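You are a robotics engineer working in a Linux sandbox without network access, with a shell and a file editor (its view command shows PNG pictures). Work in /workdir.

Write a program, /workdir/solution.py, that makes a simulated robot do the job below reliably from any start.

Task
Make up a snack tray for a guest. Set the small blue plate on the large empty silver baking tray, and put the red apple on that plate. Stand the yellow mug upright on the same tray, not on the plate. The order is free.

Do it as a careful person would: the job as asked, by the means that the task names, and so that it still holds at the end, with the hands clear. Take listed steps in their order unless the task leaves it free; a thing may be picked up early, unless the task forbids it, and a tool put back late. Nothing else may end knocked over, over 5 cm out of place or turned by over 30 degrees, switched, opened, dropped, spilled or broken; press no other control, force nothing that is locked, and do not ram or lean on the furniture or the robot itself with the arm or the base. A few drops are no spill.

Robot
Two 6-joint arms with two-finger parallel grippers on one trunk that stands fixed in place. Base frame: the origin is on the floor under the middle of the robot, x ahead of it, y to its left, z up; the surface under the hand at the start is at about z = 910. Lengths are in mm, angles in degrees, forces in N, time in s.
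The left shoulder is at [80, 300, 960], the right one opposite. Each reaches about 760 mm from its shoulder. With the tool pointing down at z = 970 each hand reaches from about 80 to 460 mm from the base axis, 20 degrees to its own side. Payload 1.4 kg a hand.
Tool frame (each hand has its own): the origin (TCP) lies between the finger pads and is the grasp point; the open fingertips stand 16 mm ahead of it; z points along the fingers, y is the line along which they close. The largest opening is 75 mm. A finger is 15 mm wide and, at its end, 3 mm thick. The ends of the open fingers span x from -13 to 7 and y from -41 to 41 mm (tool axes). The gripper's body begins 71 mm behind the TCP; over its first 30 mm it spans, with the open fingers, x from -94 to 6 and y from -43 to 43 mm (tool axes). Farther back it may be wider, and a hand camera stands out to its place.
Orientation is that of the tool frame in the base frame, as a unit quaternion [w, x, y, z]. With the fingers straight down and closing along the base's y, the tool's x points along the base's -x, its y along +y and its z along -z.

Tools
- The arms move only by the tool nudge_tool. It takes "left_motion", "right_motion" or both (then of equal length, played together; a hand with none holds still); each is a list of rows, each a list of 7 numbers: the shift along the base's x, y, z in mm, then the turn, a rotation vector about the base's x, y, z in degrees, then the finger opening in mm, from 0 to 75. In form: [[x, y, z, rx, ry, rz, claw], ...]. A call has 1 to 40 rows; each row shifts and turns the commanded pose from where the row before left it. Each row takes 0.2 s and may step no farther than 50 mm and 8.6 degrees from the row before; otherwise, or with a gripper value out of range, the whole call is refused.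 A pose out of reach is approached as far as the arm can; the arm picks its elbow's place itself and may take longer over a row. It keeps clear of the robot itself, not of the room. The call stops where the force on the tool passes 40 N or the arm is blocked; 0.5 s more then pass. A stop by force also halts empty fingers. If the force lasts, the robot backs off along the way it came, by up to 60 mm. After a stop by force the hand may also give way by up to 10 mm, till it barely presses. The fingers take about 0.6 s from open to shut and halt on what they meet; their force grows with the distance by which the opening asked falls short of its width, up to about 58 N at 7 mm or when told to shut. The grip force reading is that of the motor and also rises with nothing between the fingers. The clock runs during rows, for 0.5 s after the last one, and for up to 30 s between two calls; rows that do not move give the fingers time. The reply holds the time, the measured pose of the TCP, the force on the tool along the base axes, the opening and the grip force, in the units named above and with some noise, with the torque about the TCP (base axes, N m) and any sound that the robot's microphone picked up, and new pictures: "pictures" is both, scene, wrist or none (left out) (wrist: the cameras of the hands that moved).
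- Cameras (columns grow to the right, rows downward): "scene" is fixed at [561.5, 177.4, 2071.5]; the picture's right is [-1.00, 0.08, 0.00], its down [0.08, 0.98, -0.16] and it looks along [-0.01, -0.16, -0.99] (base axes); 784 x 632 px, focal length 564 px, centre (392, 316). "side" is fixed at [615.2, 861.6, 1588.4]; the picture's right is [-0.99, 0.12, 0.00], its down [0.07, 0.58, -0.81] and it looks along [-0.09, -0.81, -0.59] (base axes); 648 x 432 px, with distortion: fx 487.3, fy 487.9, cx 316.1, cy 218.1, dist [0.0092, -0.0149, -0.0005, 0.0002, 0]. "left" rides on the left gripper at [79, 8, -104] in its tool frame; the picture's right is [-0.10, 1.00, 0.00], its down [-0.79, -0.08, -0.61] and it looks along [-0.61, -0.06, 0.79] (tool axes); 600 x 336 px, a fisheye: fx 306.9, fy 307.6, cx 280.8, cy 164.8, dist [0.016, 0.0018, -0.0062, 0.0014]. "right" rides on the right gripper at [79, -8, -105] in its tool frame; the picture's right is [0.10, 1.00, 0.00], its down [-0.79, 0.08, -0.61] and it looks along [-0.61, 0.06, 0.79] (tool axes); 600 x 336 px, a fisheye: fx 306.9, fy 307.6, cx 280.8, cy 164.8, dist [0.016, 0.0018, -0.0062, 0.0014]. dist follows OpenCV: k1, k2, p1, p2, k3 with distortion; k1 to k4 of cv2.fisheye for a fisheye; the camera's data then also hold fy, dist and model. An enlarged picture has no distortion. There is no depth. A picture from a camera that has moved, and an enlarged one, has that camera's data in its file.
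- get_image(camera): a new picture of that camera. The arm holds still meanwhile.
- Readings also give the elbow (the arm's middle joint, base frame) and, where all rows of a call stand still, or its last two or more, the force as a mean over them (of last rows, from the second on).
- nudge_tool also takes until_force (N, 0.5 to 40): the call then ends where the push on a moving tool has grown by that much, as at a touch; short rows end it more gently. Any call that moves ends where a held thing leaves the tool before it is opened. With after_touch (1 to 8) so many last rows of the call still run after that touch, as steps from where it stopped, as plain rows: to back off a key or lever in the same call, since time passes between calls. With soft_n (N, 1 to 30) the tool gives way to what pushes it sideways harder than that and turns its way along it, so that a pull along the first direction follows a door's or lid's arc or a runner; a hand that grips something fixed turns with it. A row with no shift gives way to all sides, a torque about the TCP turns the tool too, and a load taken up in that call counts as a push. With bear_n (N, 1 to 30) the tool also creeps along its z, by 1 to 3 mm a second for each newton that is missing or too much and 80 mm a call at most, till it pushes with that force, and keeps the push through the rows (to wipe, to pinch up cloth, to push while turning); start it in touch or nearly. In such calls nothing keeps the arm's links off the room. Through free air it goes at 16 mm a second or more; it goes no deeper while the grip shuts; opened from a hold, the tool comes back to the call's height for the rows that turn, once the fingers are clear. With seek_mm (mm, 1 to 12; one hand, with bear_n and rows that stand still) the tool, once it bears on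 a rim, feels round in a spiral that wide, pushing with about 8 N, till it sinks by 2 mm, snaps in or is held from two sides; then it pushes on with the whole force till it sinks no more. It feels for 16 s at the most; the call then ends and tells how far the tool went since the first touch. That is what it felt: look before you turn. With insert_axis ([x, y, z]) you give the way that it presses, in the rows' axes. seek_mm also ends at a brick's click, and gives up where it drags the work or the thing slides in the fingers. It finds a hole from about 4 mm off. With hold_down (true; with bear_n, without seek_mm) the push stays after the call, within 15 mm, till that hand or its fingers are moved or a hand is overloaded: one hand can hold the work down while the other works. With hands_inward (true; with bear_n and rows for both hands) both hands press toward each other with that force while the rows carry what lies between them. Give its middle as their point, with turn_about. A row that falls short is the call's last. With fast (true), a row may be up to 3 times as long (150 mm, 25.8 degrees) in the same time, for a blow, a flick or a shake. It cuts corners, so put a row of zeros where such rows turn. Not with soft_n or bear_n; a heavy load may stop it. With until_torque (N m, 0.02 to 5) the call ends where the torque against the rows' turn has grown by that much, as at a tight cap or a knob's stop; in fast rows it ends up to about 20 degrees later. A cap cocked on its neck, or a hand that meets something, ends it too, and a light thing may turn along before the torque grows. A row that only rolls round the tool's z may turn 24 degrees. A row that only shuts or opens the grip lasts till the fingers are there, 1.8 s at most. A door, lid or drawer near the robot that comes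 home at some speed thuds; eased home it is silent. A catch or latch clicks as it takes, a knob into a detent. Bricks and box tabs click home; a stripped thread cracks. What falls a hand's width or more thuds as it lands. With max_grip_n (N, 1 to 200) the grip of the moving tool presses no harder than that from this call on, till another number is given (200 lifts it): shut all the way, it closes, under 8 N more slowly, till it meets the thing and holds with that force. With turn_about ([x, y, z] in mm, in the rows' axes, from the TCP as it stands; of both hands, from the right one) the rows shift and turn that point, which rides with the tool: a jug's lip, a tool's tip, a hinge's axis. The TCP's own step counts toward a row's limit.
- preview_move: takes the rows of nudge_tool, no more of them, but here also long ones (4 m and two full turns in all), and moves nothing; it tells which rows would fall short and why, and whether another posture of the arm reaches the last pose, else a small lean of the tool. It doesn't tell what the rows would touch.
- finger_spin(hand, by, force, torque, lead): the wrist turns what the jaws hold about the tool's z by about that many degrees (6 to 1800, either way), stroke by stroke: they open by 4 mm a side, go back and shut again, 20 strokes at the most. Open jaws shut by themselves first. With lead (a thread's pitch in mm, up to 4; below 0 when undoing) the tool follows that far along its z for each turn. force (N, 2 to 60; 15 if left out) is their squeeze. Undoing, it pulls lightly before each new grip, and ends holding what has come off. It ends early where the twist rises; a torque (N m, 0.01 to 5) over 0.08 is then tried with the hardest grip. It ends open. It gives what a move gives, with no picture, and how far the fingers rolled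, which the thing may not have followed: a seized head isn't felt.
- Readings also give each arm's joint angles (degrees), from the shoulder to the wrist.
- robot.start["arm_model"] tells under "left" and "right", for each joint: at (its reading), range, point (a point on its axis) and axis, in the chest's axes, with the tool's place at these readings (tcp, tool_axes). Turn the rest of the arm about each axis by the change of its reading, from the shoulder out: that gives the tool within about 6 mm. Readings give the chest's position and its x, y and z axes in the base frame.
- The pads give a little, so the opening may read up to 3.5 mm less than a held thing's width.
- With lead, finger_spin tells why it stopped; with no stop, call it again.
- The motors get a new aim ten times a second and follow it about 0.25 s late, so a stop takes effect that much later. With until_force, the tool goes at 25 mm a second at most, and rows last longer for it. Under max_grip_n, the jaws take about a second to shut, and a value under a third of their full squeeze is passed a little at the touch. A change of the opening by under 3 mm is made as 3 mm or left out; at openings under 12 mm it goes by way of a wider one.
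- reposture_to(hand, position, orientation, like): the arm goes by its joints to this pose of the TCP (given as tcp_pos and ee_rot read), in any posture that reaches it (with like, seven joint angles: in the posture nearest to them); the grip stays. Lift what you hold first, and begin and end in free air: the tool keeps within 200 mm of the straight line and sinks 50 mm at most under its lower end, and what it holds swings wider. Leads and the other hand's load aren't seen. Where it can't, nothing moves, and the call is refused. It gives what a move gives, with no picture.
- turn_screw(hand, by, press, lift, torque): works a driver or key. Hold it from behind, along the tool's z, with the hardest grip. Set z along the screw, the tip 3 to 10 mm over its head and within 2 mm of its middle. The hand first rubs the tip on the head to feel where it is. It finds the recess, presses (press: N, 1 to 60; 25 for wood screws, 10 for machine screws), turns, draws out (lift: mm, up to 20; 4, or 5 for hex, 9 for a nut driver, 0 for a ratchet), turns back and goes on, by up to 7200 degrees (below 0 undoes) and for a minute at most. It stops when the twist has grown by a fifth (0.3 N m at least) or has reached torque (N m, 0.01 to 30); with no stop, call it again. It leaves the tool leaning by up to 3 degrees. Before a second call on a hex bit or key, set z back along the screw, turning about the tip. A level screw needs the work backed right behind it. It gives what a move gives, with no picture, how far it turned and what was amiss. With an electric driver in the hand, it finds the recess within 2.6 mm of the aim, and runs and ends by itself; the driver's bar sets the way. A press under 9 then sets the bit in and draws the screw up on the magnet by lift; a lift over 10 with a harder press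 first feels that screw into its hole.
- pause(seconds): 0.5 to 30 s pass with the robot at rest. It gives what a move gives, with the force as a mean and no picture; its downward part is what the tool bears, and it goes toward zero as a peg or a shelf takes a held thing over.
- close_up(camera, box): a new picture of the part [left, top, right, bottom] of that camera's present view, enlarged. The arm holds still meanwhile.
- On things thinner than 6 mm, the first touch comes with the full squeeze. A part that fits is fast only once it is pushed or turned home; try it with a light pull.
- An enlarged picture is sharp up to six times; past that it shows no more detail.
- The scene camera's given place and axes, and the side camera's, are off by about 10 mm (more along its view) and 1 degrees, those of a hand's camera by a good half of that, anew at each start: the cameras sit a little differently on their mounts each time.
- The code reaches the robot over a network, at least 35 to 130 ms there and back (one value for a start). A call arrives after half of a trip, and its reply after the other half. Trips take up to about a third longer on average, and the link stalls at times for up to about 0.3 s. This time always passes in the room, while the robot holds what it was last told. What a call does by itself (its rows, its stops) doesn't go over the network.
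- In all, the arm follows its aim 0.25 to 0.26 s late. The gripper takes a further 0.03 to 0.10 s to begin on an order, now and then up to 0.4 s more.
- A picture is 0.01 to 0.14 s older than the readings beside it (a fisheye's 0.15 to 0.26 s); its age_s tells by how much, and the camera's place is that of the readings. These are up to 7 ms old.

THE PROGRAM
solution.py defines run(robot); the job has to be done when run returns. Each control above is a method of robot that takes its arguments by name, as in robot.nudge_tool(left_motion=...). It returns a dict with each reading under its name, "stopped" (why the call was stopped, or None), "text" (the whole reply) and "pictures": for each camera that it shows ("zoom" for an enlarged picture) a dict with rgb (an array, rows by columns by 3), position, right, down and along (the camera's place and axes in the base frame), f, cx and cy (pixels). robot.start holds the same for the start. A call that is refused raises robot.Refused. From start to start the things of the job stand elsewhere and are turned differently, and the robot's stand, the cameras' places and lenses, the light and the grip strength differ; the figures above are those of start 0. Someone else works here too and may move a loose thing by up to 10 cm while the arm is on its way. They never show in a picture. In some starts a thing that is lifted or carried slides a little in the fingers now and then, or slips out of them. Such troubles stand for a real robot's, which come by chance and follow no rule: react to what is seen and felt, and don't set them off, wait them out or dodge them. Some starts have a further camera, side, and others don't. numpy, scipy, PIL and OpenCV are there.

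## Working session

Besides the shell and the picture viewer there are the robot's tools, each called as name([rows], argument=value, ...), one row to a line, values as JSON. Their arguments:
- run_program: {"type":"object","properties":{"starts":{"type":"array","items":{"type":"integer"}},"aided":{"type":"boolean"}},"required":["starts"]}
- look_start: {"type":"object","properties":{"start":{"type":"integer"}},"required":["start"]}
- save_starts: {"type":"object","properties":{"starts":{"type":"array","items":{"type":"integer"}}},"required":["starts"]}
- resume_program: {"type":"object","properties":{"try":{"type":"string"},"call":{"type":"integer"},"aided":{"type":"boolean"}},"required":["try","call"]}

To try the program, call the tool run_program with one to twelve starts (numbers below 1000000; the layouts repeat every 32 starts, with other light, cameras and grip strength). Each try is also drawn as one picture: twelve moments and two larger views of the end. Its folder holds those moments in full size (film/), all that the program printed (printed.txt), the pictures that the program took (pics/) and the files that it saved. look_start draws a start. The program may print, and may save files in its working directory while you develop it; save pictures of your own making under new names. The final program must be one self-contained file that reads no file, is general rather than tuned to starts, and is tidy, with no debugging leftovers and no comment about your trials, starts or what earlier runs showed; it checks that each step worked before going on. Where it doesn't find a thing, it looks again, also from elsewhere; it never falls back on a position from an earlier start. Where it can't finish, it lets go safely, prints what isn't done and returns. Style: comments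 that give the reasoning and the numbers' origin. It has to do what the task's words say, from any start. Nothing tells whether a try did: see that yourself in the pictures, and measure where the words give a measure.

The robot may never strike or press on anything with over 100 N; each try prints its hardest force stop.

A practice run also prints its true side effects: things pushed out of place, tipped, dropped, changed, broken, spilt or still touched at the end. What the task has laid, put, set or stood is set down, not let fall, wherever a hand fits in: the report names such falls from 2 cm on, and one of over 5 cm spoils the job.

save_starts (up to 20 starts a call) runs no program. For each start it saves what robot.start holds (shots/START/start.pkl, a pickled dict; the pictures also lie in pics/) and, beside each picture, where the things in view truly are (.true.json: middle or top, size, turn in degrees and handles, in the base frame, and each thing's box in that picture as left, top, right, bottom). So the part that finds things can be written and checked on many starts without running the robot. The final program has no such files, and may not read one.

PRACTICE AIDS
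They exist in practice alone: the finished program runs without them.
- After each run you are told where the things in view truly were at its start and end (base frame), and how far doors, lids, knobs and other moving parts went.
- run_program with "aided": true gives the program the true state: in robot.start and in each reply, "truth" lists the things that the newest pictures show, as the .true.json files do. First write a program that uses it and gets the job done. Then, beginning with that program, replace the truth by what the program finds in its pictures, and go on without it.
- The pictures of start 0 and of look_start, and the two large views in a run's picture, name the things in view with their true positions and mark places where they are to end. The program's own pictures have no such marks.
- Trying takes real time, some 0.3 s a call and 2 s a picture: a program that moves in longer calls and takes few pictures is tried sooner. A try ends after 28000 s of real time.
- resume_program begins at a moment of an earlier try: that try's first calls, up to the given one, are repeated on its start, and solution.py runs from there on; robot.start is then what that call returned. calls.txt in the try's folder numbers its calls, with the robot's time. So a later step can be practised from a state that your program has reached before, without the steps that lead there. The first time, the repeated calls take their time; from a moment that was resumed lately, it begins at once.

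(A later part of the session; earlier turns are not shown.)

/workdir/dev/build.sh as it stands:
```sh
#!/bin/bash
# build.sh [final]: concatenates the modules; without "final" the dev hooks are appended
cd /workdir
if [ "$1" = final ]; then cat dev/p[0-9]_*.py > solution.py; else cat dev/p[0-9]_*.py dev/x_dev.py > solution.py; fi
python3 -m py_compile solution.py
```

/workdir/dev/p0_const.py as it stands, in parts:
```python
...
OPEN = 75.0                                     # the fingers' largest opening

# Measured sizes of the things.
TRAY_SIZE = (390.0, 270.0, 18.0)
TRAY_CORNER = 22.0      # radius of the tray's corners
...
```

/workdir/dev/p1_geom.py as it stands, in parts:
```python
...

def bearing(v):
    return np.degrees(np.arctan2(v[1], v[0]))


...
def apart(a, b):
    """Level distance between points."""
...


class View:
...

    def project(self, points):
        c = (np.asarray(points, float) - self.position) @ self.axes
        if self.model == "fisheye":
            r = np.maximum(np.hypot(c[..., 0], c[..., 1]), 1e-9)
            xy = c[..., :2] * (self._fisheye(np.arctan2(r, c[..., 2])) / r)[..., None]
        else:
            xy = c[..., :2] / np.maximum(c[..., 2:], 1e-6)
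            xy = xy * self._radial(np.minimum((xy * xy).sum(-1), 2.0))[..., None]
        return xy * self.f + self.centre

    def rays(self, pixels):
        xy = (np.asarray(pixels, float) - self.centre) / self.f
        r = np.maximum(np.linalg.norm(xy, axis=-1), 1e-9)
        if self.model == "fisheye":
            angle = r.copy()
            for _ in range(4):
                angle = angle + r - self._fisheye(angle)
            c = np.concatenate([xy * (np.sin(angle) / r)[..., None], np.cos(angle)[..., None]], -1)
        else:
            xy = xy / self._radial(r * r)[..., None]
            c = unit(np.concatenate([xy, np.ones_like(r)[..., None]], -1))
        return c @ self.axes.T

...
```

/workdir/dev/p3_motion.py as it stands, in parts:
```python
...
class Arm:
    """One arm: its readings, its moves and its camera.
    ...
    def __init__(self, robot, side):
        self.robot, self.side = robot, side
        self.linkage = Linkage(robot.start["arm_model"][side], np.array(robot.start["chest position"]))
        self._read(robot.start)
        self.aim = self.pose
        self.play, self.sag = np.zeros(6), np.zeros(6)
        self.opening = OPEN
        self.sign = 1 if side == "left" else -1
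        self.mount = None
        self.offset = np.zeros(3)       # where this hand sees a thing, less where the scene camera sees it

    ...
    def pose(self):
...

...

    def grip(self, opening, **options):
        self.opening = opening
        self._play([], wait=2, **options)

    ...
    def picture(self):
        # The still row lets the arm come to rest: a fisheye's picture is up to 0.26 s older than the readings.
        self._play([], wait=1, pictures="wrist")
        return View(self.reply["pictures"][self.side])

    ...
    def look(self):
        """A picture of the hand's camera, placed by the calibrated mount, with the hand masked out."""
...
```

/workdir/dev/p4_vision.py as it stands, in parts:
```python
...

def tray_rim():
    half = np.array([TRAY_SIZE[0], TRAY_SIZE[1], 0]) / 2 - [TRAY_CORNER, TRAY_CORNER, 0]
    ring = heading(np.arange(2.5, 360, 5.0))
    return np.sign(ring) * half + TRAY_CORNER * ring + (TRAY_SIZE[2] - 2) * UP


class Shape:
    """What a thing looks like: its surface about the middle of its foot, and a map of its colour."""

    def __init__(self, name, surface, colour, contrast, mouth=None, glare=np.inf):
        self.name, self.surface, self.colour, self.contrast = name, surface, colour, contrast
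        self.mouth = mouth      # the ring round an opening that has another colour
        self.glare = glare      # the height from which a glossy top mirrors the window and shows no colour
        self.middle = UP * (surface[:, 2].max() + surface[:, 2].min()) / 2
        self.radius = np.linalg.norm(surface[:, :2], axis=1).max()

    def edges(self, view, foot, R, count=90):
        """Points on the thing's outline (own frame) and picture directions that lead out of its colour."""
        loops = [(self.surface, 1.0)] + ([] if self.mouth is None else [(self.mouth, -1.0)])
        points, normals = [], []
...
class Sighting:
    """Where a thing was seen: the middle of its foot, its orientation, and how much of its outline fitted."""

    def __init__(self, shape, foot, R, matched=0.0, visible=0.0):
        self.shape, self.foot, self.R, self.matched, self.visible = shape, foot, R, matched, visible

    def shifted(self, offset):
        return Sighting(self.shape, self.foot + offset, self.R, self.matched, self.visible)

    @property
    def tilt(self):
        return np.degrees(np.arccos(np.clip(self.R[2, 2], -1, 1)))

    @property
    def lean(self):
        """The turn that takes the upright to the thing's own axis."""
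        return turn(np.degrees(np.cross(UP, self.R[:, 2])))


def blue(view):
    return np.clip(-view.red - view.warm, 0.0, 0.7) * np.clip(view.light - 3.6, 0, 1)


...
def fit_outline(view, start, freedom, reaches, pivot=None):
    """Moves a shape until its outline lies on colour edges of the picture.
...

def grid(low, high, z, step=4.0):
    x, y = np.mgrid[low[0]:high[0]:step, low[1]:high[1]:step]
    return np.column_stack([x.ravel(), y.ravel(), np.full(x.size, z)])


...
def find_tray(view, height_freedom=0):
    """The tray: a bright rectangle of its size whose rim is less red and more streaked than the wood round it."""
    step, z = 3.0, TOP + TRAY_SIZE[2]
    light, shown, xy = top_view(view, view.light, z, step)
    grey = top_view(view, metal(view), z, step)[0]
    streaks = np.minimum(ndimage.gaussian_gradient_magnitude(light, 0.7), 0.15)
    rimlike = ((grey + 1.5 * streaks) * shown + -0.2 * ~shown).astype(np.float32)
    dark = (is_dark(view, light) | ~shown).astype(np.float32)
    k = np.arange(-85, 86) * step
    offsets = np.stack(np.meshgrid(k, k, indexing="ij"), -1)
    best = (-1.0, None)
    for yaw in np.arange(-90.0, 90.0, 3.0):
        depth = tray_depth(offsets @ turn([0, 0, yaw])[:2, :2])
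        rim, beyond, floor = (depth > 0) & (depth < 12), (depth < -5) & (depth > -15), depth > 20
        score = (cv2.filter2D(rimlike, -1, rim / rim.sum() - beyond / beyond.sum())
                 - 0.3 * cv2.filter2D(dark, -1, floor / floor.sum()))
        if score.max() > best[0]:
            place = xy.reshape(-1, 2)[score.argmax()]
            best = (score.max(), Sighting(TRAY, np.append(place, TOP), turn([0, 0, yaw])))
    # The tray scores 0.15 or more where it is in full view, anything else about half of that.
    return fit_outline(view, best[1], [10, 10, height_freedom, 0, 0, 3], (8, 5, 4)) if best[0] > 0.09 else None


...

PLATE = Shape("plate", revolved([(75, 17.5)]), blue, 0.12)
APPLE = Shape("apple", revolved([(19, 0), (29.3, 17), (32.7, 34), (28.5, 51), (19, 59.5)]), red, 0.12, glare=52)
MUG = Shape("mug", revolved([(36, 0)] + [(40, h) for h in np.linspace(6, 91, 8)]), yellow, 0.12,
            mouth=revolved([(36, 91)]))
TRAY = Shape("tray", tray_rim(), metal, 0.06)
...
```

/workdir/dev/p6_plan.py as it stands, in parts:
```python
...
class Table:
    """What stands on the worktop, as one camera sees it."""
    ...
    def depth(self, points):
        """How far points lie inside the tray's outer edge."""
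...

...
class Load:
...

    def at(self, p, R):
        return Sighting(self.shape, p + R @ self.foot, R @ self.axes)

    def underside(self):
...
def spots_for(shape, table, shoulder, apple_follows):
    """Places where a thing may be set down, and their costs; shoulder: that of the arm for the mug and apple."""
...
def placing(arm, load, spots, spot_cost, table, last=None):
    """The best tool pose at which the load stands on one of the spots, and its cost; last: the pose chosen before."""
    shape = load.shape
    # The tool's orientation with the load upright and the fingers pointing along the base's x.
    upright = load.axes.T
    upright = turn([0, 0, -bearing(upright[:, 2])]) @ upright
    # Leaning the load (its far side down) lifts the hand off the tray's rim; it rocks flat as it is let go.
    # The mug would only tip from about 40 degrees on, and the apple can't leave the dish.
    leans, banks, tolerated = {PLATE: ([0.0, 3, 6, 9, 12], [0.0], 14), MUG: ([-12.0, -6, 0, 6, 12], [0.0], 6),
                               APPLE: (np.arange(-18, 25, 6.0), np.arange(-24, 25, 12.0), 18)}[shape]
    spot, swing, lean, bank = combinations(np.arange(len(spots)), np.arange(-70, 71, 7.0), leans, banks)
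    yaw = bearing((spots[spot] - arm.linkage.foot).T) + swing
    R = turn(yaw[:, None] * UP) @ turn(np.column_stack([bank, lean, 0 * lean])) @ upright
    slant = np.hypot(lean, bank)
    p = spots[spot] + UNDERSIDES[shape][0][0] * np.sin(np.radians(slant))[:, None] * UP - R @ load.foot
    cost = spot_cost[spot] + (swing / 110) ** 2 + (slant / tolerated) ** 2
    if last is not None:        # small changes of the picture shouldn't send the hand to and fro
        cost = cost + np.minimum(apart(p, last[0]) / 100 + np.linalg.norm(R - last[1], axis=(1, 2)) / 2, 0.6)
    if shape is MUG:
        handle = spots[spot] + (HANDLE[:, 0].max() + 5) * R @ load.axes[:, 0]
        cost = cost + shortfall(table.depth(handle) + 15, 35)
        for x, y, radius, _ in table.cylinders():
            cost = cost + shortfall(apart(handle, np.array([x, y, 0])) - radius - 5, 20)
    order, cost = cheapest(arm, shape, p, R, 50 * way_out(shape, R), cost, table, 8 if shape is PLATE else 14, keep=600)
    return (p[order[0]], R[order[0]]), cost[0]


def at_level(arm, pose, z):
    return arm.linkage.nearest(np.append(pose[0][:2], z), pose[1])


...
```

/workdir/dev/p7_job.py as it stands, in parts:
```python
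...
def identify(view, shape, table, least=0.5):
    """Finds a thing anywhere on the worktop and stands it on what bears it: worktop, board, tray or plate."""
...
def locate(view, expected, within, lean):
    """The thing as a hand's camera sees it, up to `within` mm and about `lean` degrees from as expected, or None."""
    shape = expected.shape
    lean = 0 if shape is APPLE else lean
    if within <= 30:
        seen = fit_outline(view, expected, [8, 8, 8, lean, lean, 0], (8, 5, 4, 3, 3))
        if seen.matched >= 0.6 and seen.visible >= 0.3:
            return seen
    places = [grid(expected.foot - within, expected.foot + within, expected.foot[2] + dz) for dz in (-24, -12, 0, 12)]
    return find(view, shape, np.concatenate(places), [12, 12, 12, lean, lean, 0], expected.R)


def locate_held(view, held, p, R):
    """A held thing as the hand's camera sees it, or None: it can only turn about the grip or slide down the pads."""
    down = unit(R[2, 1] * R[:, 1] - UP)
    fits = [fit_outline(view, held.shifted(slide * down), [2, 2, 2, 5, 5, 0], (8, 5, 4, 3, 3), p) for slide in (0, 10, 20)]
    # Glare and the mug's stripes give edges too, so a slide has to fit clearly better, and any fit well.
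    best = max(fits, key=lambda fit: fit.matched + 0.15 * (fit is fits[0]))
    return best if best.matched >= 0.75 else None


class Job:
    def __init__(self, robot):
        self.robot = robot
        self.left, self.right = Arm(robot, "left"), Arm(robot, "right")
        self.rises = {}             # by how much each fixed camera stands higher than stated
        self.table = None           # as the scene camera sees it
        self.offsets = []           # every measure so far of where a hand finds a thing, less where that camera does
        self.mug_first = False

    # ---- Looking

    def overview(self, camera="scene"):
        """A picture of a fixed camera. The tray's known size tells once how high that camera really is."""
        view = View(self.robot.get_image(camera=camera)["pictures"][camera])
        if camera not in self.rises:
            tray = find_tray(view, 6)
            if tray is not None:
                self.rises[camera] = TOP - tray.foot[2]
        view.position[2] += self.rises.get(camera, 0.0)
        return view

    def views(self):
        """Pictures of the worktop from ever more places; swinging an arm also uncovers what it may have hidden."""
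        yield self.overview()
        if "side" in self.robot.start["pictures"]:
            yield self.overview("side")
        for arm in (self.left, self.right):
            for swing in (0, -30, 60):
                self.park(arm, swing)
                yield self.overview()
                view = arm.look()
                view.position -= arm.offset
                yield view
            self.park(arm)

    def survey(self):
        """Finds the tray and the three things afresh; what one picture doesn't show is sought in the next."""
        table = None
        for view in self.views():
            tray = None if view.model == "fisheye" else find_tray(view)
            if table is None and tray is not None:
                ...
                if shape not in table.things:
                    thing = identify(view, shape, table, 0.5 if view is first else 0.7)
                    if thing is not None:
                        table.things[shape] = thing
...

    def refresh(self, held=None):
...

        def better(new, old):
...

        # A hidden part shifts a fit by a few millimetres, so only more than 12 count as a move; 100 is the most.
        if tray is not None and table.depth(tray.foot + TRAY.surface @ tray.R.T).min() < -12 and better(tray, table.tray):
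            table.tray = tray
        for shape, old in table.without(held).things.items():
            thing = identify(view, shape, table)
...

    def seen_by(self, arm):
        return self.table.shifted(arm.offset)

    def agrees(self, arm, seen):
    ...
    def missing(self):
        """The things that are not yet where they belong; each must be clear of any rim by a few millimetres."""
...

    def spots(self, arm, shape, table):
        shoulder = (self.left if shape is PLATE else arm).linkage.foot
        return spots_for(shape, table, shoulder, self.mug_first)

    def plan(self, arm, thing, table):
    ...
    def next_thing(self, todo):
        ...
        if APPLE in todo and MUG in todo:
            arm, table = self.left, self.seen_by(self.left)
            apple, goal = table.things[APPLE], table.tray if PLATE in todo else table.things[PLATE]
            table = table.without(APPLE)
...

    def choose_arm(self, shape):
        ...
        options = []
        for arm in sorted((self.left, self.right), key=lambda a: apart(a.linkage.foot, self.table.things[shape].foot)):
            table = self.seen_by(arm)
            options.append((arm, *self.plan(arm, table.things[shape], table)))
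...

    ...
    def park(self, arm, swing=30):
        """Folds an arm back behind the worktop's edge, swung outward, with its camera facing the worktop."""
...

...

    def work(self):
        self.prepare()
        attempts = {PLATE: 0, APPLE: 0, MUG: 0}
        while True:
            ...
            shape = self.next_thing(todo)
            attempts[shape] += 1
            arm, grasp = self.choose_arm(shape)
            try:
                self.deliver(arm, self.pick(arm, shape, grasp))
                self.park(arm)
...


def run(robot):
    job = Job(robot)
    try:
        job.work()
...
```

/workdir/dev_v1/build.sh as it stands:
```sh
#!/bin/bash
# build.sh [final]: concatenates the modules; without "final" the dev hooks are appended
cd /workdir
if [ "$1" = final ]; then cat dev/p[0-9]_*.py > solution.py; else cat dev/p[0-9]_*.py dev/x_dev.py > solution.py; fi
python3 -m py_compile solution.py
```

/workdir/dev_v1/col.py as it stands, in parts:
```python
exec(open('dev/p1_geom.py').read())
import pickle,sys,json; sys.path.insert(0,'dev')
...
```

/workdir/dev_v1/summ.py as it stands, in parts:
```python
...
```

run_program(starts=[171,172,173,177,178,179,182,183,185,186,188,189])

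```text
start 171: the program ran to its end; ended at 191 s after 133 calls; force stops 0; side effects: none; picture: runs/019_start171/film.png
truly, at the start (base frame, mm): small plate middle [543.0, -421.0, 934.0], turned 26.0 degrees; baking tray middle [595.0, 27.0, 919.0], turned 17.0 degrees; eating apple middle [671.0, 269.0, 940.0], turned 10.0 degrees; mug middle [468.0, 435.0, 956.0], turned 177.0 degrees; granite worktop saver middle [580.0, -400.0, 917.0], turned -178.0 degrees; crockery cupboard left door middle [394.0, 262.0, 498.0], turned to 0.0 degrees (shut 0.0, open 100.0); sink cupboard left door middle [132.0, -612.0, 498.0], turned to 0.0 degrees (shut 0.0, open 84.0)
truly, at the end (base frame, mm): small plate middle [634.0, 63.0, 924.0], turned 73.0 degrees; baking tray middle [595.0, 27.0, 919.0], turned 17.0 degrees; eating apple middle [637.0, 52.0, 949.0], turned -3.0 degrees; mug middle [463.0, 42.0, 960.0], turned 140.0 degrees; granite worktop saver middle [580.0, -400.0, 917.0], turned -178.0 degrees
truly, parts that move: crockery cupboard left door turns from 0 (shut) to 100 (open) degrees: 0 at the start, 0 to 0 on the way, 0 at the end; sink cupboard left door turns from 0 (shut) to 84 (open) degrees: 0 at the start, 0 to 0 on the way, 0 at the end; pan cupboard drawer slides from 0 (shut) to 400 (open) mm: 0 at the start, 0 to 0 on the way, 0 at the end
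The snack tray is made up.

start 172: the program ran to its end; ended at 223 s after 152 calls; force stops 0; side effects: none; picture: runs/019_start172/film.png
truly, at the start (base frame, mm): small plate middle [529.0, -363.0, 934.0], turned 81.0 degrees; baking tray middle [629.0, 81.0, 919.0], turned 9.0 degrees; eating apple middle [617.0, 411.0, 940.0], turned 145.0 degrees; mug middle [472.0, 463.0, 956.0], turned 133.0 degrees; granite worktop saver middle [530.0, -350.0, 917.0], turned -178.0 degrees; teapot lid middle [578.0, -745.0, 1037.0], turned -180.0 degrees; lettuce heart middle [728.0, 420.0, 933.0], turned -180.0 degrees
truly, at the end (base frame, mm): small plate middle [650.0, 110.0, 924.0], turned 116.0 degrees; baking tray middle [629.0, 81.0, 919.0], turned 9.0 degrees; eating apple middle [644.0, 111.0, 949.0], turned 94.0 degrees; mug middle [505.0, 86.0, 960.0], turned 87.0 degrees; granite worktop saver middle [530.0, -350.0, 917.0], turned -178.0 degrees
Looking again: the plate has moved
The snack tray is made up.

start 173: the program ran to its end; ended at 197 s after 139 calls; force stops 0; side effects: none; picture: runs/019_start173/film.png
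truly, at the start (base frame, mm): small plate middle [498.0, -395.0, 934.0], turned -9.0 degrees; baking tray middle [568.0, 14.0, 919.0], turned -163.0 degrees; eating apple middle [622.0, 392.0, 940.0], turned -2.0 degrees; mug middle [442.0, 417.0, 956.0], turned 67.0 degrees; granite worktop saver middle [580.0, -400.0, 917.0], turned -178.0 degrees; crockery cupboard left door middle [394.0, 262.0, 498.0], turned to 0.0 degrees (shut 0.0, open 100.0); sink cupboard left door middle [132.0, -612.0, 498.0], turned to 0.0 degrees (shut 0.0, open 84.0); wrapped biscuit middle [663.0, -268.0, 937.0], turned -160.0 degrees
truly, at the end (base frame, mm): small plate middle [617.0, 53.0, 924.0], turned 37.0 degrees; baking tray middle [568.0, 14.0, 919.0], turned -163.0 degrees; eating apple middle [623.0, 58.0, 949.0], turned -56.0 degrees; mug middle [472.0, 12.0, 960.0], turned -6.0 degrees; granite worktop saver middle [580.0, -400.0, 917.0], turned -178.0 degrees
truly, parts that move: crockery cupboard left door turns from 0 (shut) to 100 (open) degrees: 0 at the start, 0 to 0 on the way, 0 at the end; sink cupboard left door turns from 0 (shut) to 84 (open) degrees: 0 at the start, 0 to 0 on the way, 0 at the end
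The snack tray is made up.

start 177: the program ran to its end; ended at 180 s after 131 calls; force stops 0; side effects: none; picture: runs/019_start177/film.png
truly, at the start (base frame, mm): small plate middle [520.0, -451.0, 934.0], turned 153.0 degrees; baking tray middle [523.0, 9.0, 919.0], turned 14.0 degrees; eating apple middle [674.0, 268.0, 940.0], turned 143.0 degrees; mug middle [551.0, 408.0, 956.0], turned 27.0 degrees; granite worktop saver middle [580.0, -400.0, 917.0], turned -178.0 degrees; crockery cupboard left door middle [394.0, 262.0, 498.0], turned to 0.0 degrees (shut 0.0, open 100.0); sink cupboard left door middle [132.0, -612.0, 498.0], turned to 0.0 degrees (shut 0.0, open 84.0)
truly, at the end (base frame, mm): small plate middle [567.0, 35.0, 924.0], turned -154.0 degrees; baking tray middle [523.0, 9.0, 919.0], turned 14.0 degrees; eating apple middle [571.0, 34.0, 949.0], turned 125.0 degrees; mug middle [431.0, 27.0, 960.0], turned -27.0 degrees; granite worktop saver middle [580.0, -400.0, 917.0], turned -178.0 degrees
truly, parts that move: crockery cupboard left door turns from 0 (shut) to 100 (open) degrees: 0 at the start, 0 to 0 on the way, 0 at the end; sink cupboard left door turns from 0 (shut) to 84 (open) degrees: 0 at the start, 0 to 0 on the way, 0 at the end
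The snack tray is made up.

start 178: the program ran to its end; ended at 216 s after 150 calls; force stops 0; side effects: none; picture: runs/019_start178/film.png
truly, at the start (base frame, mm): small plate middle [581.0, -424.0, 934.0], turned 100.0 degrees; baking tray middle [561.0, 30.0, 919.0], turned -178.0 degrees; eating apple middle [667.0, 324.0, 940.0], turned 79.0 degrees; mug middle [530.0, 364.0, 956.0], turned 161.0 degrees; granite worktop saver middle [580.0, -400.0, 917.0], turned -178.0 degrees; wrapped biscuit middle [663.0, -268.0, 937.0], turned -160.0 degrees; wrapped biscuit middle [665.0, -265.0, 928.0], turned -120.0 degrees; crockery cupboard left door middle [394.0, 262.0, 498.0], turned to 0.0 degrees (shut 0.0, open 100.0); crockery cupboard right door middle [394.0, -254.0, 498.0], turned to 0.0 degrees (shut 0.0, open 88.0)
truly, at the end (base frame, mm): small plate middle [592.0, 54.0, 924.0], turned 155.0 degrees; baking tray middle [561.0, 30.0, 919.0], turned -178.0 degrees; eating apple middle [604.0, 57.0, 949.0], turned 46.0 degrees; mug middle [446.0, 18.0, 960.0], turned 116.0 degrees; granite worktop saver middle [580.0, -400.0, 917.0], turned -178.0 degrees
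truly, parts that move: crockery cupboard left door turns from 0 (shut) to 100 (open) degrees: 0 at the start, 0 to 0 on the way, 0 at the end; crockery cupboard right door turns from 0 (shut) to 88 (open) degrees: 0 at the start, 0 to 0 on the way, 0 at the end
Looking again: the plate has moved
The snack tray is made up.

start 179: the program ran to its end; ended at 190 s after 124 calls; force stops 0; side effects: none; picture: runs/019_start179/film.png
truly, at the start (base frame, mm): small plate middle [467.0, -462.0, 934.0], turned -20.0 degrees; baking tray middle [634.0, -18.0, 919.0], turned -179.0 degrees; eating apple middle [560.0, 246.0, 940.0], turned 30.0 degrees; mug middle [376.0, 214.0, 956.0], turned 71.0 degrees; granite worktop saver middle [530.0, -450.0, 917.0], turned -178.0 degrees; wrapped biscuit middle [613.0, -318.0, 937.0], turned -160.0 degrees; wrapped biscuit middle [615.0, -315.0, 928.0], turned -120.0 degrees; lettuce heart middle [728.0, 320.0, 933.0], turned -180.0 degrees
truly, at the end (base frame, mm): small plate middle [649.0, 16.0, 924.0], turned 24.0 degrees; baking tray middle [634.0, -18.0, 919.0], turned -179.0 degrees; eating apple middle [637.0, 20.0, 949.0], turned 4.0 degrees; mug middle [515.0, 28.0, 960.0], turned 56.0 degrees; granite worktop saver middle [530.0, -450.0, 917.0], turned -178.0 degrees; wrapped biscuit middle [613.0, -318.0, 937.0], turned -160.0 degrees; wrapped biscuit middle [615.0, -315.0, 928.0], turned -120.0 degrees
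The snack tray is made up.

start 182: the program ran to its end; ended at 194 s after 140 calls; force stops 0; side effects: none; picture: runs/019_start182/film.png
truly, at the start (base frame, mm): small plate middle [453.0, -429.0, 934.0], turned -107.0 degrees; baking tray middle [556.0, -21.0, 919.0], turned -14.0 degrees; eating apple middle [633.0, 221.0, 940.0], turned 69.0 degrees; mug middle [487.0, 391.0, 956.0], turned 86.0 degrees; granite worktop saver middle [530.0, -450.0, 917.0], turned -178.0 degrees; wrapped biscuit middle [613.0, -318.0, 937.0], turned -160.0 degrees; wrapped biscuit middle [615.0, -315.0, 928.0], turned -120.0 degrees; lettuce heart middle [728.0, 320.0, 933.0], turned -180.0 degrees
truly, at the end (base frame, mm): small plate middle [594.0, 0.0, 924.0], turned -49.0 degrees; baking tray middle [556.0, -21.0, 919.0], turned -14.0 degrees; eating apple middle [602.0, -6.0, 949.0], turned 47.0 degrees; mug middle [468.0, 7.0, 960.0], turned 43.0 degrees; granite worktop saver middle [530.0, -450.0, 917.0], turned -178.0 degrees; wrapped biscuit middle [613.0, -318.0, 937.0], turned -160.0 degrees; wrapped biscuit middle [615.0, -315.0, 928.0], turned -120.0 degrees
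The snack tray is made up.

start 183: the program ran to its end; ended at 193 s after 131 calls; force stops 0; side effects: none; picture: runs/019_start183/film.png
truly, at the start (base frame, mm): small plate middle [499.0, -369.0, 934.0], turned 81.0 degrees; baking tray middle [534.0, 77.0, 919.0], turned -176.0 degrees; eating apple middle [613.0, 400.0, 940.0], turned -151.0 degrees; mug middle [484.0, 379.0, 956.0], turned 53.0 degrees; granite worktop saver middle [580.0, -300.0, 917.0], turned -178.0 degrees; crockery cupboard left door middle [394.0, 362.0, 498.0], turned to 0.0 degrees (shut 0.0, open 100.0); teapot lid middle [628.0, -695.0, 1037.0], turned -180.0 degrees; teapot middle [622.0, -698.0, 969.0], turned -152.0 degrees
truly, at the end (base frame, mm): small plate middle [579.0, 101.0, 924.0], turned 113.0 degrees; baking tray middle [534.0, 77.0, 919.0], turned -176.0 degrees; eating apple middle [587.0, 111.0, 949.0], turned 172.0 degrees; mug middle [449.0, 33.0, 960.0], turned 11.0 degrees; granite worktop saver middle [580.0, -300.0, 917.0], turned -178.0 degrees
truly, parts that move: crockery cupboard left door turns from 0 (shut) to 100 (open) degrees: 0 at the start, 0 to 0 on the way, 0 at the end
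The snack tray is made up.

start 185: the program ran to its end; ended at 203 s after 139 calls; force stops 0; side effects: none; picture: runs/019_start185/film.png
truly, at the start (base frame, mm): small plate middle [497.0, -374.0, 934.0], turned 16.0 degrees; baking tray middle [584.0, -2.0, 919.0], turned -174.0 degrees; eating apple middle [660.0, 340.0, 940.0], turned 175.0 degrees; mug middle [507.0, 239.0, 956.0], turned -158.0 degrees; granite worktop saver middle [580.0, -400.0, 917.0], turned -178.0 degrees; crockery cupboard left door middle [394.0, 262.0, 498.0], turned to 0.0 degrees (shut 0.0, open 100.0); sink cupboard left door middle [132.0, -612.0, 498.0], turned to 0.0 degrees (shut 0.0, open 84.0)
truly, at the end (base frame, mm): small plate middle [626.0, 25.0, 924.0], turned 50.0 degrees; baking tray middle [584.0, -2.0, 919.0], turned -174.0 degrees; eating apple middle [633.0, 18.0, 949.0], turned 112.0 degrees; mug middle [468.0, 8.0, 960.0], turned 142.0 degrees; granite worktop saver middle [580.0, -400.0, 917.0], turned -178.0 degrees
truly, parts that move: crockery cupboard left door turns from 0 (shut) to 100 (open) degrees: 0 at the start, 0 to 0 on the way, 0 at the end; sink cupboard left door turns from 0 (shut) to 84 (open) degrees: 0 at the start, 0 to 0 on the way, 0 at the end
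Looking again: the apple is not where it was
The snack tray is made up.

start 186: the program ran to its end; ended at 194 s after 138 calls; force stops 0; side effects: none; picture: runs/019_start186/film.png
truly, at the start (base frame, mm): small plate middle [532.0, -346.0, 934.0], turned -177.0 degrees; baking tray middle [595.0, 113.0, 919.0], turned 9.0 degrees; eating apple middle [694.0, 374.0, 940.0], turned -159.0 degrees; mug middle [458.0, 370.0, 956.0], turned -76.0 degrees; granite worktop saver middle [580.0, -300.0, 917.0], turned -178.0 degrees; crockery cupboard left door middle [394.0, 362.0, 498.0], turned to 0.0 degrees (shut 0.0, open 100.0); teapot lid middle [628.0, -695.0, 1037.0], turned -180.0 degrees; teapot middle [622.0, -698.0, 969.0], turned -152.0 degrees
truly, at the end (base frame, mm): small plate middle [633.0, 148.0, 924.0], turned -139.0 degrees; baking tray middle [595.0, 113.0, 919.0], turned 9.0 degrees; eating apple middle [636.0, 148.0, 949.0], turned 179.0 degrees; mug middle [482.0, 63.0, 960.0], turned -115.0 degrees; granite worktop saver middle [580.0, -300.0, 917.0], turned -178.0 degrees
truly, parts that move: crockery cupboard left door turns from 0 (shut) to 100 (open) degrees: 0 at the start, 0 to 0 on the way, 0 at the end
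The snack tray is made up.

start 188: the program ran to its end; ended at 196 s after 129 calls; force stops 0; side effects: none; picture: runs/019_start188/film.png
truly, at the start (base frame, mm): small plate middle [574.0, -417.0, 934.0], turned -13.0 degrees; baking tray middle [595.0, 44.0, 919.0], turned -168.0 degrees; eating apple middle [619.0, 273.0, 940.0], turned 64.0 degrees; mug middle [469.0, 322.0, 956.0], turned -151.0 degrees; granite worktop saver middle [580.0, -400.0, 917.0], turned -178.0 degrees; wrapped biscuit middle [663.0, -268.0, 937.0], turned -160.0 degrees; wrapped biscuit middle [665.0, -265.0, 928.0], turned -120.0 degrees; crockery cupboard left door middle [394.0, 262.0, 498.0], turned to 0.0 degrees (shut 0.0, open 100.0); crockery cupboard right door middle [394.0, -254.0, 498.0], turned to 0.0 degrees (shut 0.0, open 88.0)
truly, at the end (base frame, mm): small plate middle [624.0, 76.0, 924.0], turned 27.0 degrees; baking tray middle [595.0, 44.0, 919.0], turned -168.0 degrees; eating apple middle [626.0, 69.0, 949.0], turned 16.0 degrees; mug middle [467.0, 42.0, 960.0], turned 160.0 degrees; granite worktop saver middle [580.0, -400.0, 917.0], turned -178.0 degrees
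truly, parts that move: crockery cupboard left door turns from 0 (shut) to 100 (open) degrees: 0 at the start, 0 to 0 on the way, 0 at the end; crockery cupboard right door turns from 0 (shut) to 88 (open) degrees: 0 at the start, 0 to 0 on the way, 0 at the end
The snack tray is made up.

start 189: the program ran to its end; ended at 179 s after 119 calls; force stops 0; side effects: none; picture: runs/019_start189/film.png
truly, at the start (base frame, mm): small plate middle [508.0, -303.0, 934.0], turned -116.0 degrees; baking tray middle [580.0, 20.0, 919.0], turned -180.0 degrees; eating apple middle [612.0, 216.0, 940.0], turned -95.0 degrees; mug middle [522.0, 408.0, 956.0], turned 106.0 degrees; granite worktop saver middle [580.0, -400.0, 917.0], turned -178.0 degrees; wrapped biscuit middle [663.0, -268.0, 937.0], turned -160.0 degrees; wrapped biscuit middle [665.0, -265.0, 928.0], turned -120.0 degrees; crockery cupboard left door middle [394.0, 262.0, 498.0], turned to 0.0 degrees (shut 0.0, open 100.0); crockery cupboard right door middle [394.0, -254.0, 498.0], turned to 0.0 degrees (shut 0.0, open 88.0)
truly, at the end (base frame, mm): small plate middle [613.0, 45.0, 924.0], turned -78.0 degrees; baking tray middle [580.0, 20.0, 919.0], turned 180.0 degrees; eating apple middle [618.0, 47.0, 949.0], turned -113.0 degrees; mug middle [480.0, 82.0, 960.0], turned 68.0 degrees; granite worktop saver middle [580.0, -400.0, 917.0], turned -178.0 degrees
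truly, parts that move: crockery cupboard left door turns from 0 (shut) to 100 (open) degrees: 0 at the start, 0 to 0 on the way, 0 at the end; crockery cupboard right door turns from 0 (shut) to 88 (open) degrees: 0 at the start, 0 to 0 on the way, 0 at the end
The snack tray is made up.
```

```bash
cd /workdir; cat dev/summ.py; python3 dev/summ.py 019 2>&1 | cut -c1-220 | head -60; grep -h "TEXT" runs/019_*/log.txt | cut -c1-200 | head
```

```text
import sys,glob,re,pickle,numpy as np
for d in sorted(glob.glob(f'/workdir/runs/{sys.argv[1]}_start*'),key=lambda d:int(d.split('start')[-1])):
    L=open(d+'/log.txt').read().split('\n'); print('==',d.split('/')[-1],'t',L[-2].split()[0],'order',''.join(dict.fromkeys(l.split()[3][0] for l in L if ' PLAN ' in l)),'widths',[l.split()[3] for l in L if 'grip 0.0' in l],'surveys',sum('SURVEY' in l for l in L))
    for l in L:
        if any(w in l for w in ('TROUBLE','TEXT','CHANGED','DISAGREES','NONE','SIDE')): print('   ',l[:200])
    try: LOG=pickle.load(open(d+'/log.pkl','rb'))
    except Exception: continue
    last=None
    for e in LOG:
        if e['opening']==0 and e['res'] is not None:
            t=e['R'].T@(e['res'][0]-e['p']); up=e['R'].T@e['res'][1][:,2]
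            if last is not None and last[0]==e['shape'] and (np.linalg.norm(t-last[1])>7 or np.linalg.norm(up-last[2])>.09): print('    slide',e['shape'],'v',e['n'],(e['R']@(t-last[1])).round(),round(57*np.linalg.norm(up-last[2])))
            last=(e['shape'],t,up)
        elif e['opening']>0: last=None
== 019_start171 t 187 order pam widths ['4.9', '64.3', '6.4'] surveys 5
    163  v22 locate mug NONE 
    168  v23 locate mug NONE 
== 019_start172 t 219 order pma widths ['3.4', '8.8', '63.6'] surveys 6
    27 TROUBLE the plate has moved
    138  v21 locate mug NONE 
    slide mug v 23 [ 7. -2.  0.] 5
== 019_start173 t 192 order pma widths ['4.3', '5.3', '63.8'] surveys 5
    58  v9 locate plate NONE 
    114  v17 locate mug NONE 
== 019_start177 t 176 order pam widths ['4.3', '63.1', '7.3'] surveys 5
== 019_start178 t 211 order pma widths ['3.6', '7.9', '63.0'] surveys 6
    26 TROUBLE the plate has moved
== 019_start179 t 185 order pma widths ['5.1', '8.0', '62.4'] surveys 5
    101  v14 locate mug NONE 
    105  v15 locate mug NONE 
== 019_start182 t 190 order pam widths ['5.2', '63.3', '7.0'] surveys 5
    slide plate v 7 [ 9.  3. -2.] 2
== 019_start183 t 188 order pma widths ['5.1', '7.0', '65.1'] surveys 5
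    59  v9 locate plate NONE 
== 019_start185 t 198 order pma widths ['3.4', '8.3', '65.9'] surveys 6
    109  v16 locate mug NONE 
    138    offset [-12.4  -2.6   1.4] DISAGREES
    138 TROUBLE the apple is not where it was
== 019_start186 t 189 order pma widths ['3.6', '6.5', '65.1'] surveys 5
    117  v16 locate mug NONE 
    122  v17 locate mug NONE 
== 019_start188 t 191 order pma widths ['5.5', '8.3', '63.8'] surveys 5
== 019_start189 t 174 order pam widths ['3.4', '64.6', '7.9'] surveys 5
    20 v1 CHANGED tray [587.8  21.6 910. ] 1 m0.82 | plate [ 560.3 -339.7  924. ] m0.70 | mug [530.2 394.3 910. ] m0.93 h105 | apple [617.4 218.6 910. ] m1.00
    158  v22 locate mug NONE 
```

View /workdir/runs/019_start177/film.png

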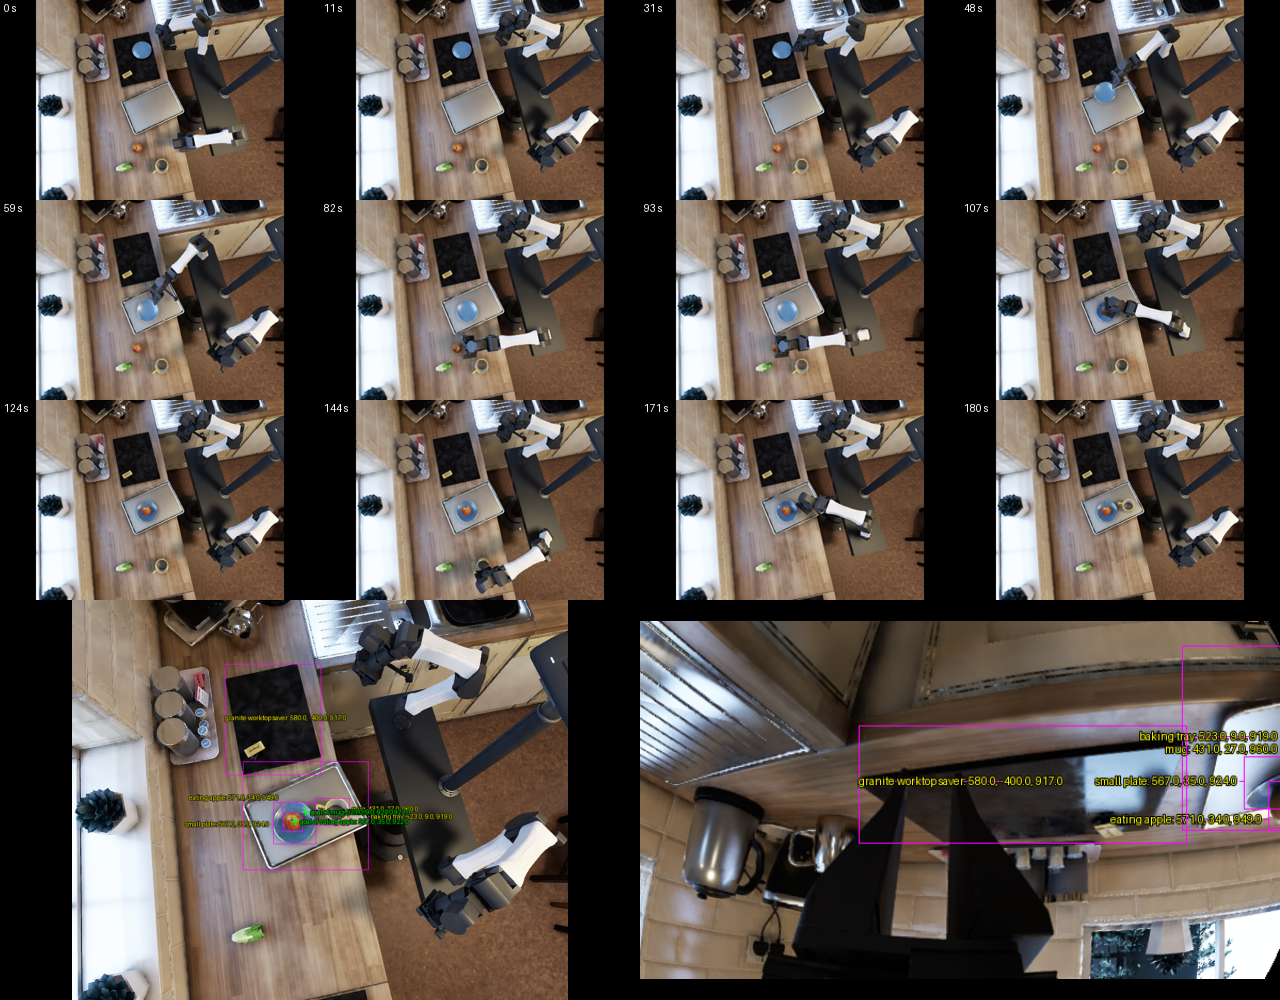

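```bash
cd /workdir; cp -r dev dev_v2; python3 - <<'E'
def edit(path, *pairs):
    s=open(path).read()
    for a,b in pairs:
        assert s.count(a)==1,(path,a,s.count(a))
        s=s.replace(a,b)
    open(path,'w').write(s)

edit('dev/p0_const.py',
('''# Measured sizes of the things.
''','''# Sizes of the things, as measured on them; the shapes of the plate, apple and mug follow the picture functions.
'''))

edit('dev/p1_geom.py',
('''def bearing(v):
''','''def bearing(v):
    """Angle of a direction from the base's x, seen from above."""
'''),
('''    def project(self, points):
''','''    def project(self, points):
        """Pixel positions of points."""
'''),
('''    def rays(self, pixels):
''','''    def rays(self, pixels):
        """Unit directions in which these pixels look."""
'''))

edit('dev/p3_motion.py',
('''        self.play, self.sag = np.zeros(6), np.zeros(6)
        self.opening = OPEN
''','''        self.play = np.zeros(6)         # which way each joint last moved, from -1 to 1
        self.sag = np.zeros(6)          # by how much each joint gives under the load
        self.opening = OPEN
'''),
('''        self.aim = self.pose
''','''        self.aim = self.pose            # the commanded pose
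'''),
('''        self.mount = None
''','''        self.mount = None               # the camera's place and axes in the tool frame
'''),
('''    def grip(self, opening, **options):
''','''    def grip(self, opening, **options):
        """Opens or shuts the fingers and gives them the time for it."""
'''),
('''        # The still row lets the arm come to rest: a fisheye's picture is up to 0.26 s older than the readings.
''','''        """A picture of the hand's camera, after a still row: it is up to 0.26 s older than the readings."""
'''))

edit('dev/p4_vision.py',
('''def tray_rim():
''','''def tray_rim():
    """Points round the tray's outer edge, at the middle of its rolled rim."""
'''),
('''    """What a thing looks like: its surface about the middle of its foot, and a map of its colour."""
''','''    """What a thing looks like: its surface about the middle of its foot, and a map of its colour.

    contrast: by how much that map falls at the least across the thing's outline.
    """
'''),
('''    """Where a thing was seen: the middle of its foot, its orientation, and how much of its outline fitted."""
''','''    """Where a thing was seen: the middle of its foot and its orientation.

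    visible: the share of its outline that the picture shows; matched: the share of that which lies on an edge.
    """
'''),
('''def blue(view):
''','''def blue(view):
    """Blue against red; dark parts are left out, as the robot and the stone board mirror the sky."""
'''),
('''def grid(low, high, z, step=4.0):
''','''def grid(low, high, z, step=4.0):
    """Places at height z between two corners."""
'''),
('''    # The tray scores 0.15 or more where it is in full view, anything else about half of that.
''','''    # The whole rim stands out from the wood by about 0.15; more than half of that is asked for.
'''),
('''PLATE = Shape(''','''# Profiles are (radius, height) in mm. Of the plate only the rim shows as an edge.
PLATE = Shape('''))

edit('dev/p6_plan.py',
('''    def shifted(self, offset):
        return Table(''','''    def shifted(self, offset):
        """The same as a camera sees it that finds everything so much farther on."""
        return Table('''),
('''    def at(self, p, R):
''','''    def at(self, p, R):
        """Where the thing is with the tool at this pose."""
'''),
('''def at_level(arm, pose, z):
''','''def at_level(arm, pose, z):
    """A pose brought to height z, or the nearest to that within reach."""
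'''),
('''    # The mug would only tip from about 40 degrees on, and the apple can't leave the dish.
''','''    # The mug has coffee in it, so its lean costs most; the apple can't leave the dish.
'''))

edit('dev/p7_job.py',
('''    """The thing as a hand's camera sees it, up to `within` mm and about `lean` degrees from as expected, or None."""
''','''    """A thing as a hand's camera sees it, up to `within` mm and about `lean` degrees from as expected, or None."""
'''),
('''    lean = 0 if shape is APPLE else lean
''','''    lean = 0 if shape is APPLE else lean        # its outline is too round to show one
'''),
('''    places = [grid(expected.foot - within, expected.foot + within, expected.foot[2] + dz) for dz in (-24, -12, 0, 12)]
''','''    # An error of some degrees in the arm's readings makes the worktop seem up to 25 mm off its height.
    places = [grid(expected.foot - within, expected.foot + within, expected.foot[2] + dz) for dz in (-24, -12, 0, 12)]
'''),
('''    fits = [fit_outline(view, held.shifted(slide * down), [2, 2, 2, 5, 5, 0], (8, 5, 4, 3, 3), p) for slide in (0, 10, 20)]
''','''    fits = [fit_outline(view, held.shifted(slide * down), [2, 2, 2, 5, 5, 0], (8, 5, 4, 3, 3), pivot=p)
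            for slide in (0, 10, 20)]
'''),
('''class Job:
    def __init__(self, robot):
        self.robot = robot
        self.left, self.right = Arm(robot, "left"), Arm(robot, "right")
''','''class Job:
    """Surveys the worktop, and takes one thing after the other to its place until none is missing."""

    def __init__(self, robot):
        self.robot = robot
        self.arms = [Arm(robot, "left"), Arm(robot, "right")]
'''),
('''        self.mug_first = False

''','''        self.mug_first = False      # whether the mug has to go before the apple

'''),
('''        for arm in (self.left, self.right):
            for swing in (0, -30, 60):''','''        for arm in self.arms:
            for swing in (0, -30, 60):'''),
('''                    thing = identify(view, shape, table, 0.5 if view is first else 0.7)
''','''                    # The later pictures are slanted and show more of the room, so they have to fit better.
                    thing = identify(view, shape, table, 0.5 if view is first else 0.7)
'''),
('''        for arm in (self.left, self.right):
            self.park(arm)
''','''        for arm in self.arms:
            self.park(arm)
'''),
('''        if tray is not None and table.depth(tray.foot + TRAY.surface @ tray.R.T).min() < -12 and better(tray, table.tray):
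            table.tray = tray
''','''        if tray is not None:
            rim = tray.foot + TRAY.surface @ tray.R.T
            if table.depth(rim).min() < -12 and better(tray, table.tray):
                table.tray = tray
'''),
('''    def seen_by(self, arm):
''','''    def seen_by(self, arm):
        """The worktop in the terms of this arm's readings."""
'''),
('''    def spots(self, arm, shape, table):
        shoulder = (self.left if shape is PLATE else arm).linkage.foot
        return spots_for(shape, table, shoulder, self.mug_first)
''','''    def arms_for(self, shape):
        """Both arms, the one nearer to the thing first."""
        return sorted(self.arms, key=lambda arm: apart(arm.linkage.foot, self.table.things[shape].foot))

    def spots(self, arm, shape, table):
        """Places for a thing, and their costs. The plate's has to suit the arm that brings the other two."""
        others = [other for other in (APPLE, MUG) if other in self.table.things]
        if shape is PLATE and others:
            arm = self.arms_for(others[0])[0]
        return spots_for(shape, table, arm.linkage.foot, self.mug_first)
'''),
('''            arm, table = self.left, self.seen_by(self.left)
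''','''            arm = self.arms_for(APPLE)[0]
            table = self.seen_by(arm)
'''),
('''        for arm in sorted((self.left, self.right), key=lambda a: apart(a.linkage.foot, self.table.things[shape].foot)):
''','''        for arm in self.arms_for(shape):
'''),
('''        for arm in (self.left, self.right):
            # A hand may''','''        for arm in self.arms:
            # A hand may'''),
('''    def work(self):
''','''    def work(self):
        """Goes on until nothing is missing, or nothing more can be done about it."""
'''),
('''            attempts[shape] += 1
''','''            attempts[shape] += 1
            if shape is PLATE and APPLE not in missing:     # the apple rides along, so it is no obstacle
                del self.table.things[APPLE]
'''),
('''def run(robot):
''','''def run(robot):
    """Does the job and prints how it stands at the end."""
'''))
E
dev/build.sh; grep -n "self.left\|self.right\|job.left\|job.right" dev/*.py; awk 'length>120{print FILENAME": "FNR": "length}' dev/p*.py; cat dev/t_plan.py
```

```text
exec(open('dev/lib.py').read())
class Rb: pass
def table_of(s):
    th={t['name']:t for t in json.load(open(f'shots/{s}/pics/000_scene.true.json'))['things']}
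    def S(shape,n,z):
        t=th[n]; c=np.array([*t['centre'][:2],z])
        if shape is MUG: c=c-18*heading(t['yaw'])
        return Sighting(shape,c,turn([0,0,t['yaw']]))
    g=th['granite worktop saver']['centre']; lx,ly=g[0]+198,g[1]+770
    cl=[(lx+d,ly,22,956) for d in (-30,-10,10,30)]+[(g[0]+85,g[1]+135,33,942)]
    return Table(S(TRAY,'baking tray',910),{PLATE:S(PLATE,'small plate',924),MUG:S(MUG,'mug',910),APPLE:S(APPLE,'eating apple',910)},cl)
tl=lambda R: np.degrees(np.arccos(-R[2,2])).round()
def one(s,force=None):
    rb=Rb(); rb.start=pickle.load(open(f'shots/{s}/start.pkl','rb')); job=Job(rb); job.table=table=table_of(s); t0=time.time()
    todo=[PLATE,APPLE,MUG]; o=f'{s}'
    while todo:
        shape=job.next_thing(todo)
        if force is not None:
            job.mug_first=force and APPLE in todo and MUG in todo; shape=PLATE if PLATE in todo else MUG if job.mug_first else todo[0]
        todo.remove(shape); arm,g=job.choose_arm(shape); th=table.things[shape]; others=table.without(shape)
        p,R=g.pose(th); load=Load(th,p,R); sl=12*(shape is PLATE)
        gap=clearance(arm,p[None],R[None],OPENINGS[shape],others,sl)[0]; room=arm.linkage.solve(p,R)[1]
        goal,c=placing(arm,load,*job.spots(arm,shape,others),others); p2,R2=goal
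        gap2=clearance(arm,p2[None],R2[None],OPENINGS[shape],others,sl)[0]; room2=arm.linkage.solve(p2,R2)[1]
        arm.p,arm.R=p+25*UP,R; arm.width={PLATE:4,MUG:6,APPLE:64}[shape]; hs=[]
        for k in range(10):
            path,last=stretch(arm,load,goal,others); arm.p,arm.R=path[-1]; hs.append(int(load.at(*arm.pose).foot[2]-910))
            if last: break
        new=load.at(p2,R2); table.things[shape]=Sighting(shape,new.foot,turn([0,0,bearing(new.R[:,0])]))
        o+=f' | {arm.side[0]}{shape.name[0].upper()} c{g.cost:.1f} t{tl(R):.0f} g{gap:.0f} r{room:.0f} h{max(hs)}/{len(hs)} c{c:.1f} t{tl(R2):.0f} g{gap2:.0f} r{room2:.0f} d{table.depth(new.foot)-shape.radius:.0f}'
    return o+f" sep{apart(table.things[MUG].foot,table.things[PLATE].foot)-115:.0f} {time.time()-t0:.0f}s"
if __name__=='__main__':
    import multiprocessing as mp
    with mp.Pool(2) as P:
        for o in P.imap(one,list(map(int,sys.argv[1:]))): print(o,flush=True)
```

```bash
cd /workdir; python3 - <<'E'
p='dev/p4_vision.py'; s=open(p).read()
s=s.replace('dark parts are left out, as the robot and the stone board mirror the sky.','dark parts are left out, as the black of the robot and the stone board is bluish too.')
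s=s.replace("at the middle of its rolled rim.","just under its top.")
open(p,'w').write(s)
E
dev/build.sh; awk 'length>120{print FILENAME": "FNR": "length}' dev/p*.py; OMP_NUM_THREADS=1 python3 dev/t_plan.py 15 30 1 2
```

```text
15 | rP c0.0 t60 g27 r17 h43/3 c0.2 t57 g12 r32 d40 | lM c0.1 t30 g65 r42 h48/3 c0.1 t30 g51 r17 d45 | lA c0.4 t52 g18 r69 h43/3 c0.0 t52 g14 r35 d82 sep34 3s
30 | rP c0.0 t60 g27 r26 h43/3 c0.3 t57 g13 r31 d40 | lM c0.1 t30 g50 r42 h48/3 c0.1 t30 g53 r19 d45 | lA c0.4 t52 g18 r46 h43/2 c0.0 t52 g19 r29 d82 sep33 3s
1 | rP c0.0 t60 g27 r25 h43/3 c0.0 t57 g12 r31 d40 | lM c0.0 t22 g66 r26 h48/4 c0.0 t22 g64 r24 d45 | lA c0.4 t52 g18 r35 h43/3 c0.0 t52 g19 r51 d82 sep51 2s
2 | rP c0.0 t60 g27 r32 h56/4 c0.3 t60 g8 r20 d40 | lM c0.2 t34 g65 r47 h48/3 c0.2 t34 g50 r17 d45 | lA c0.5 t55 g13 r16 h42/3 c0.1 t49 g15 r26 d82 sep33 2s
```

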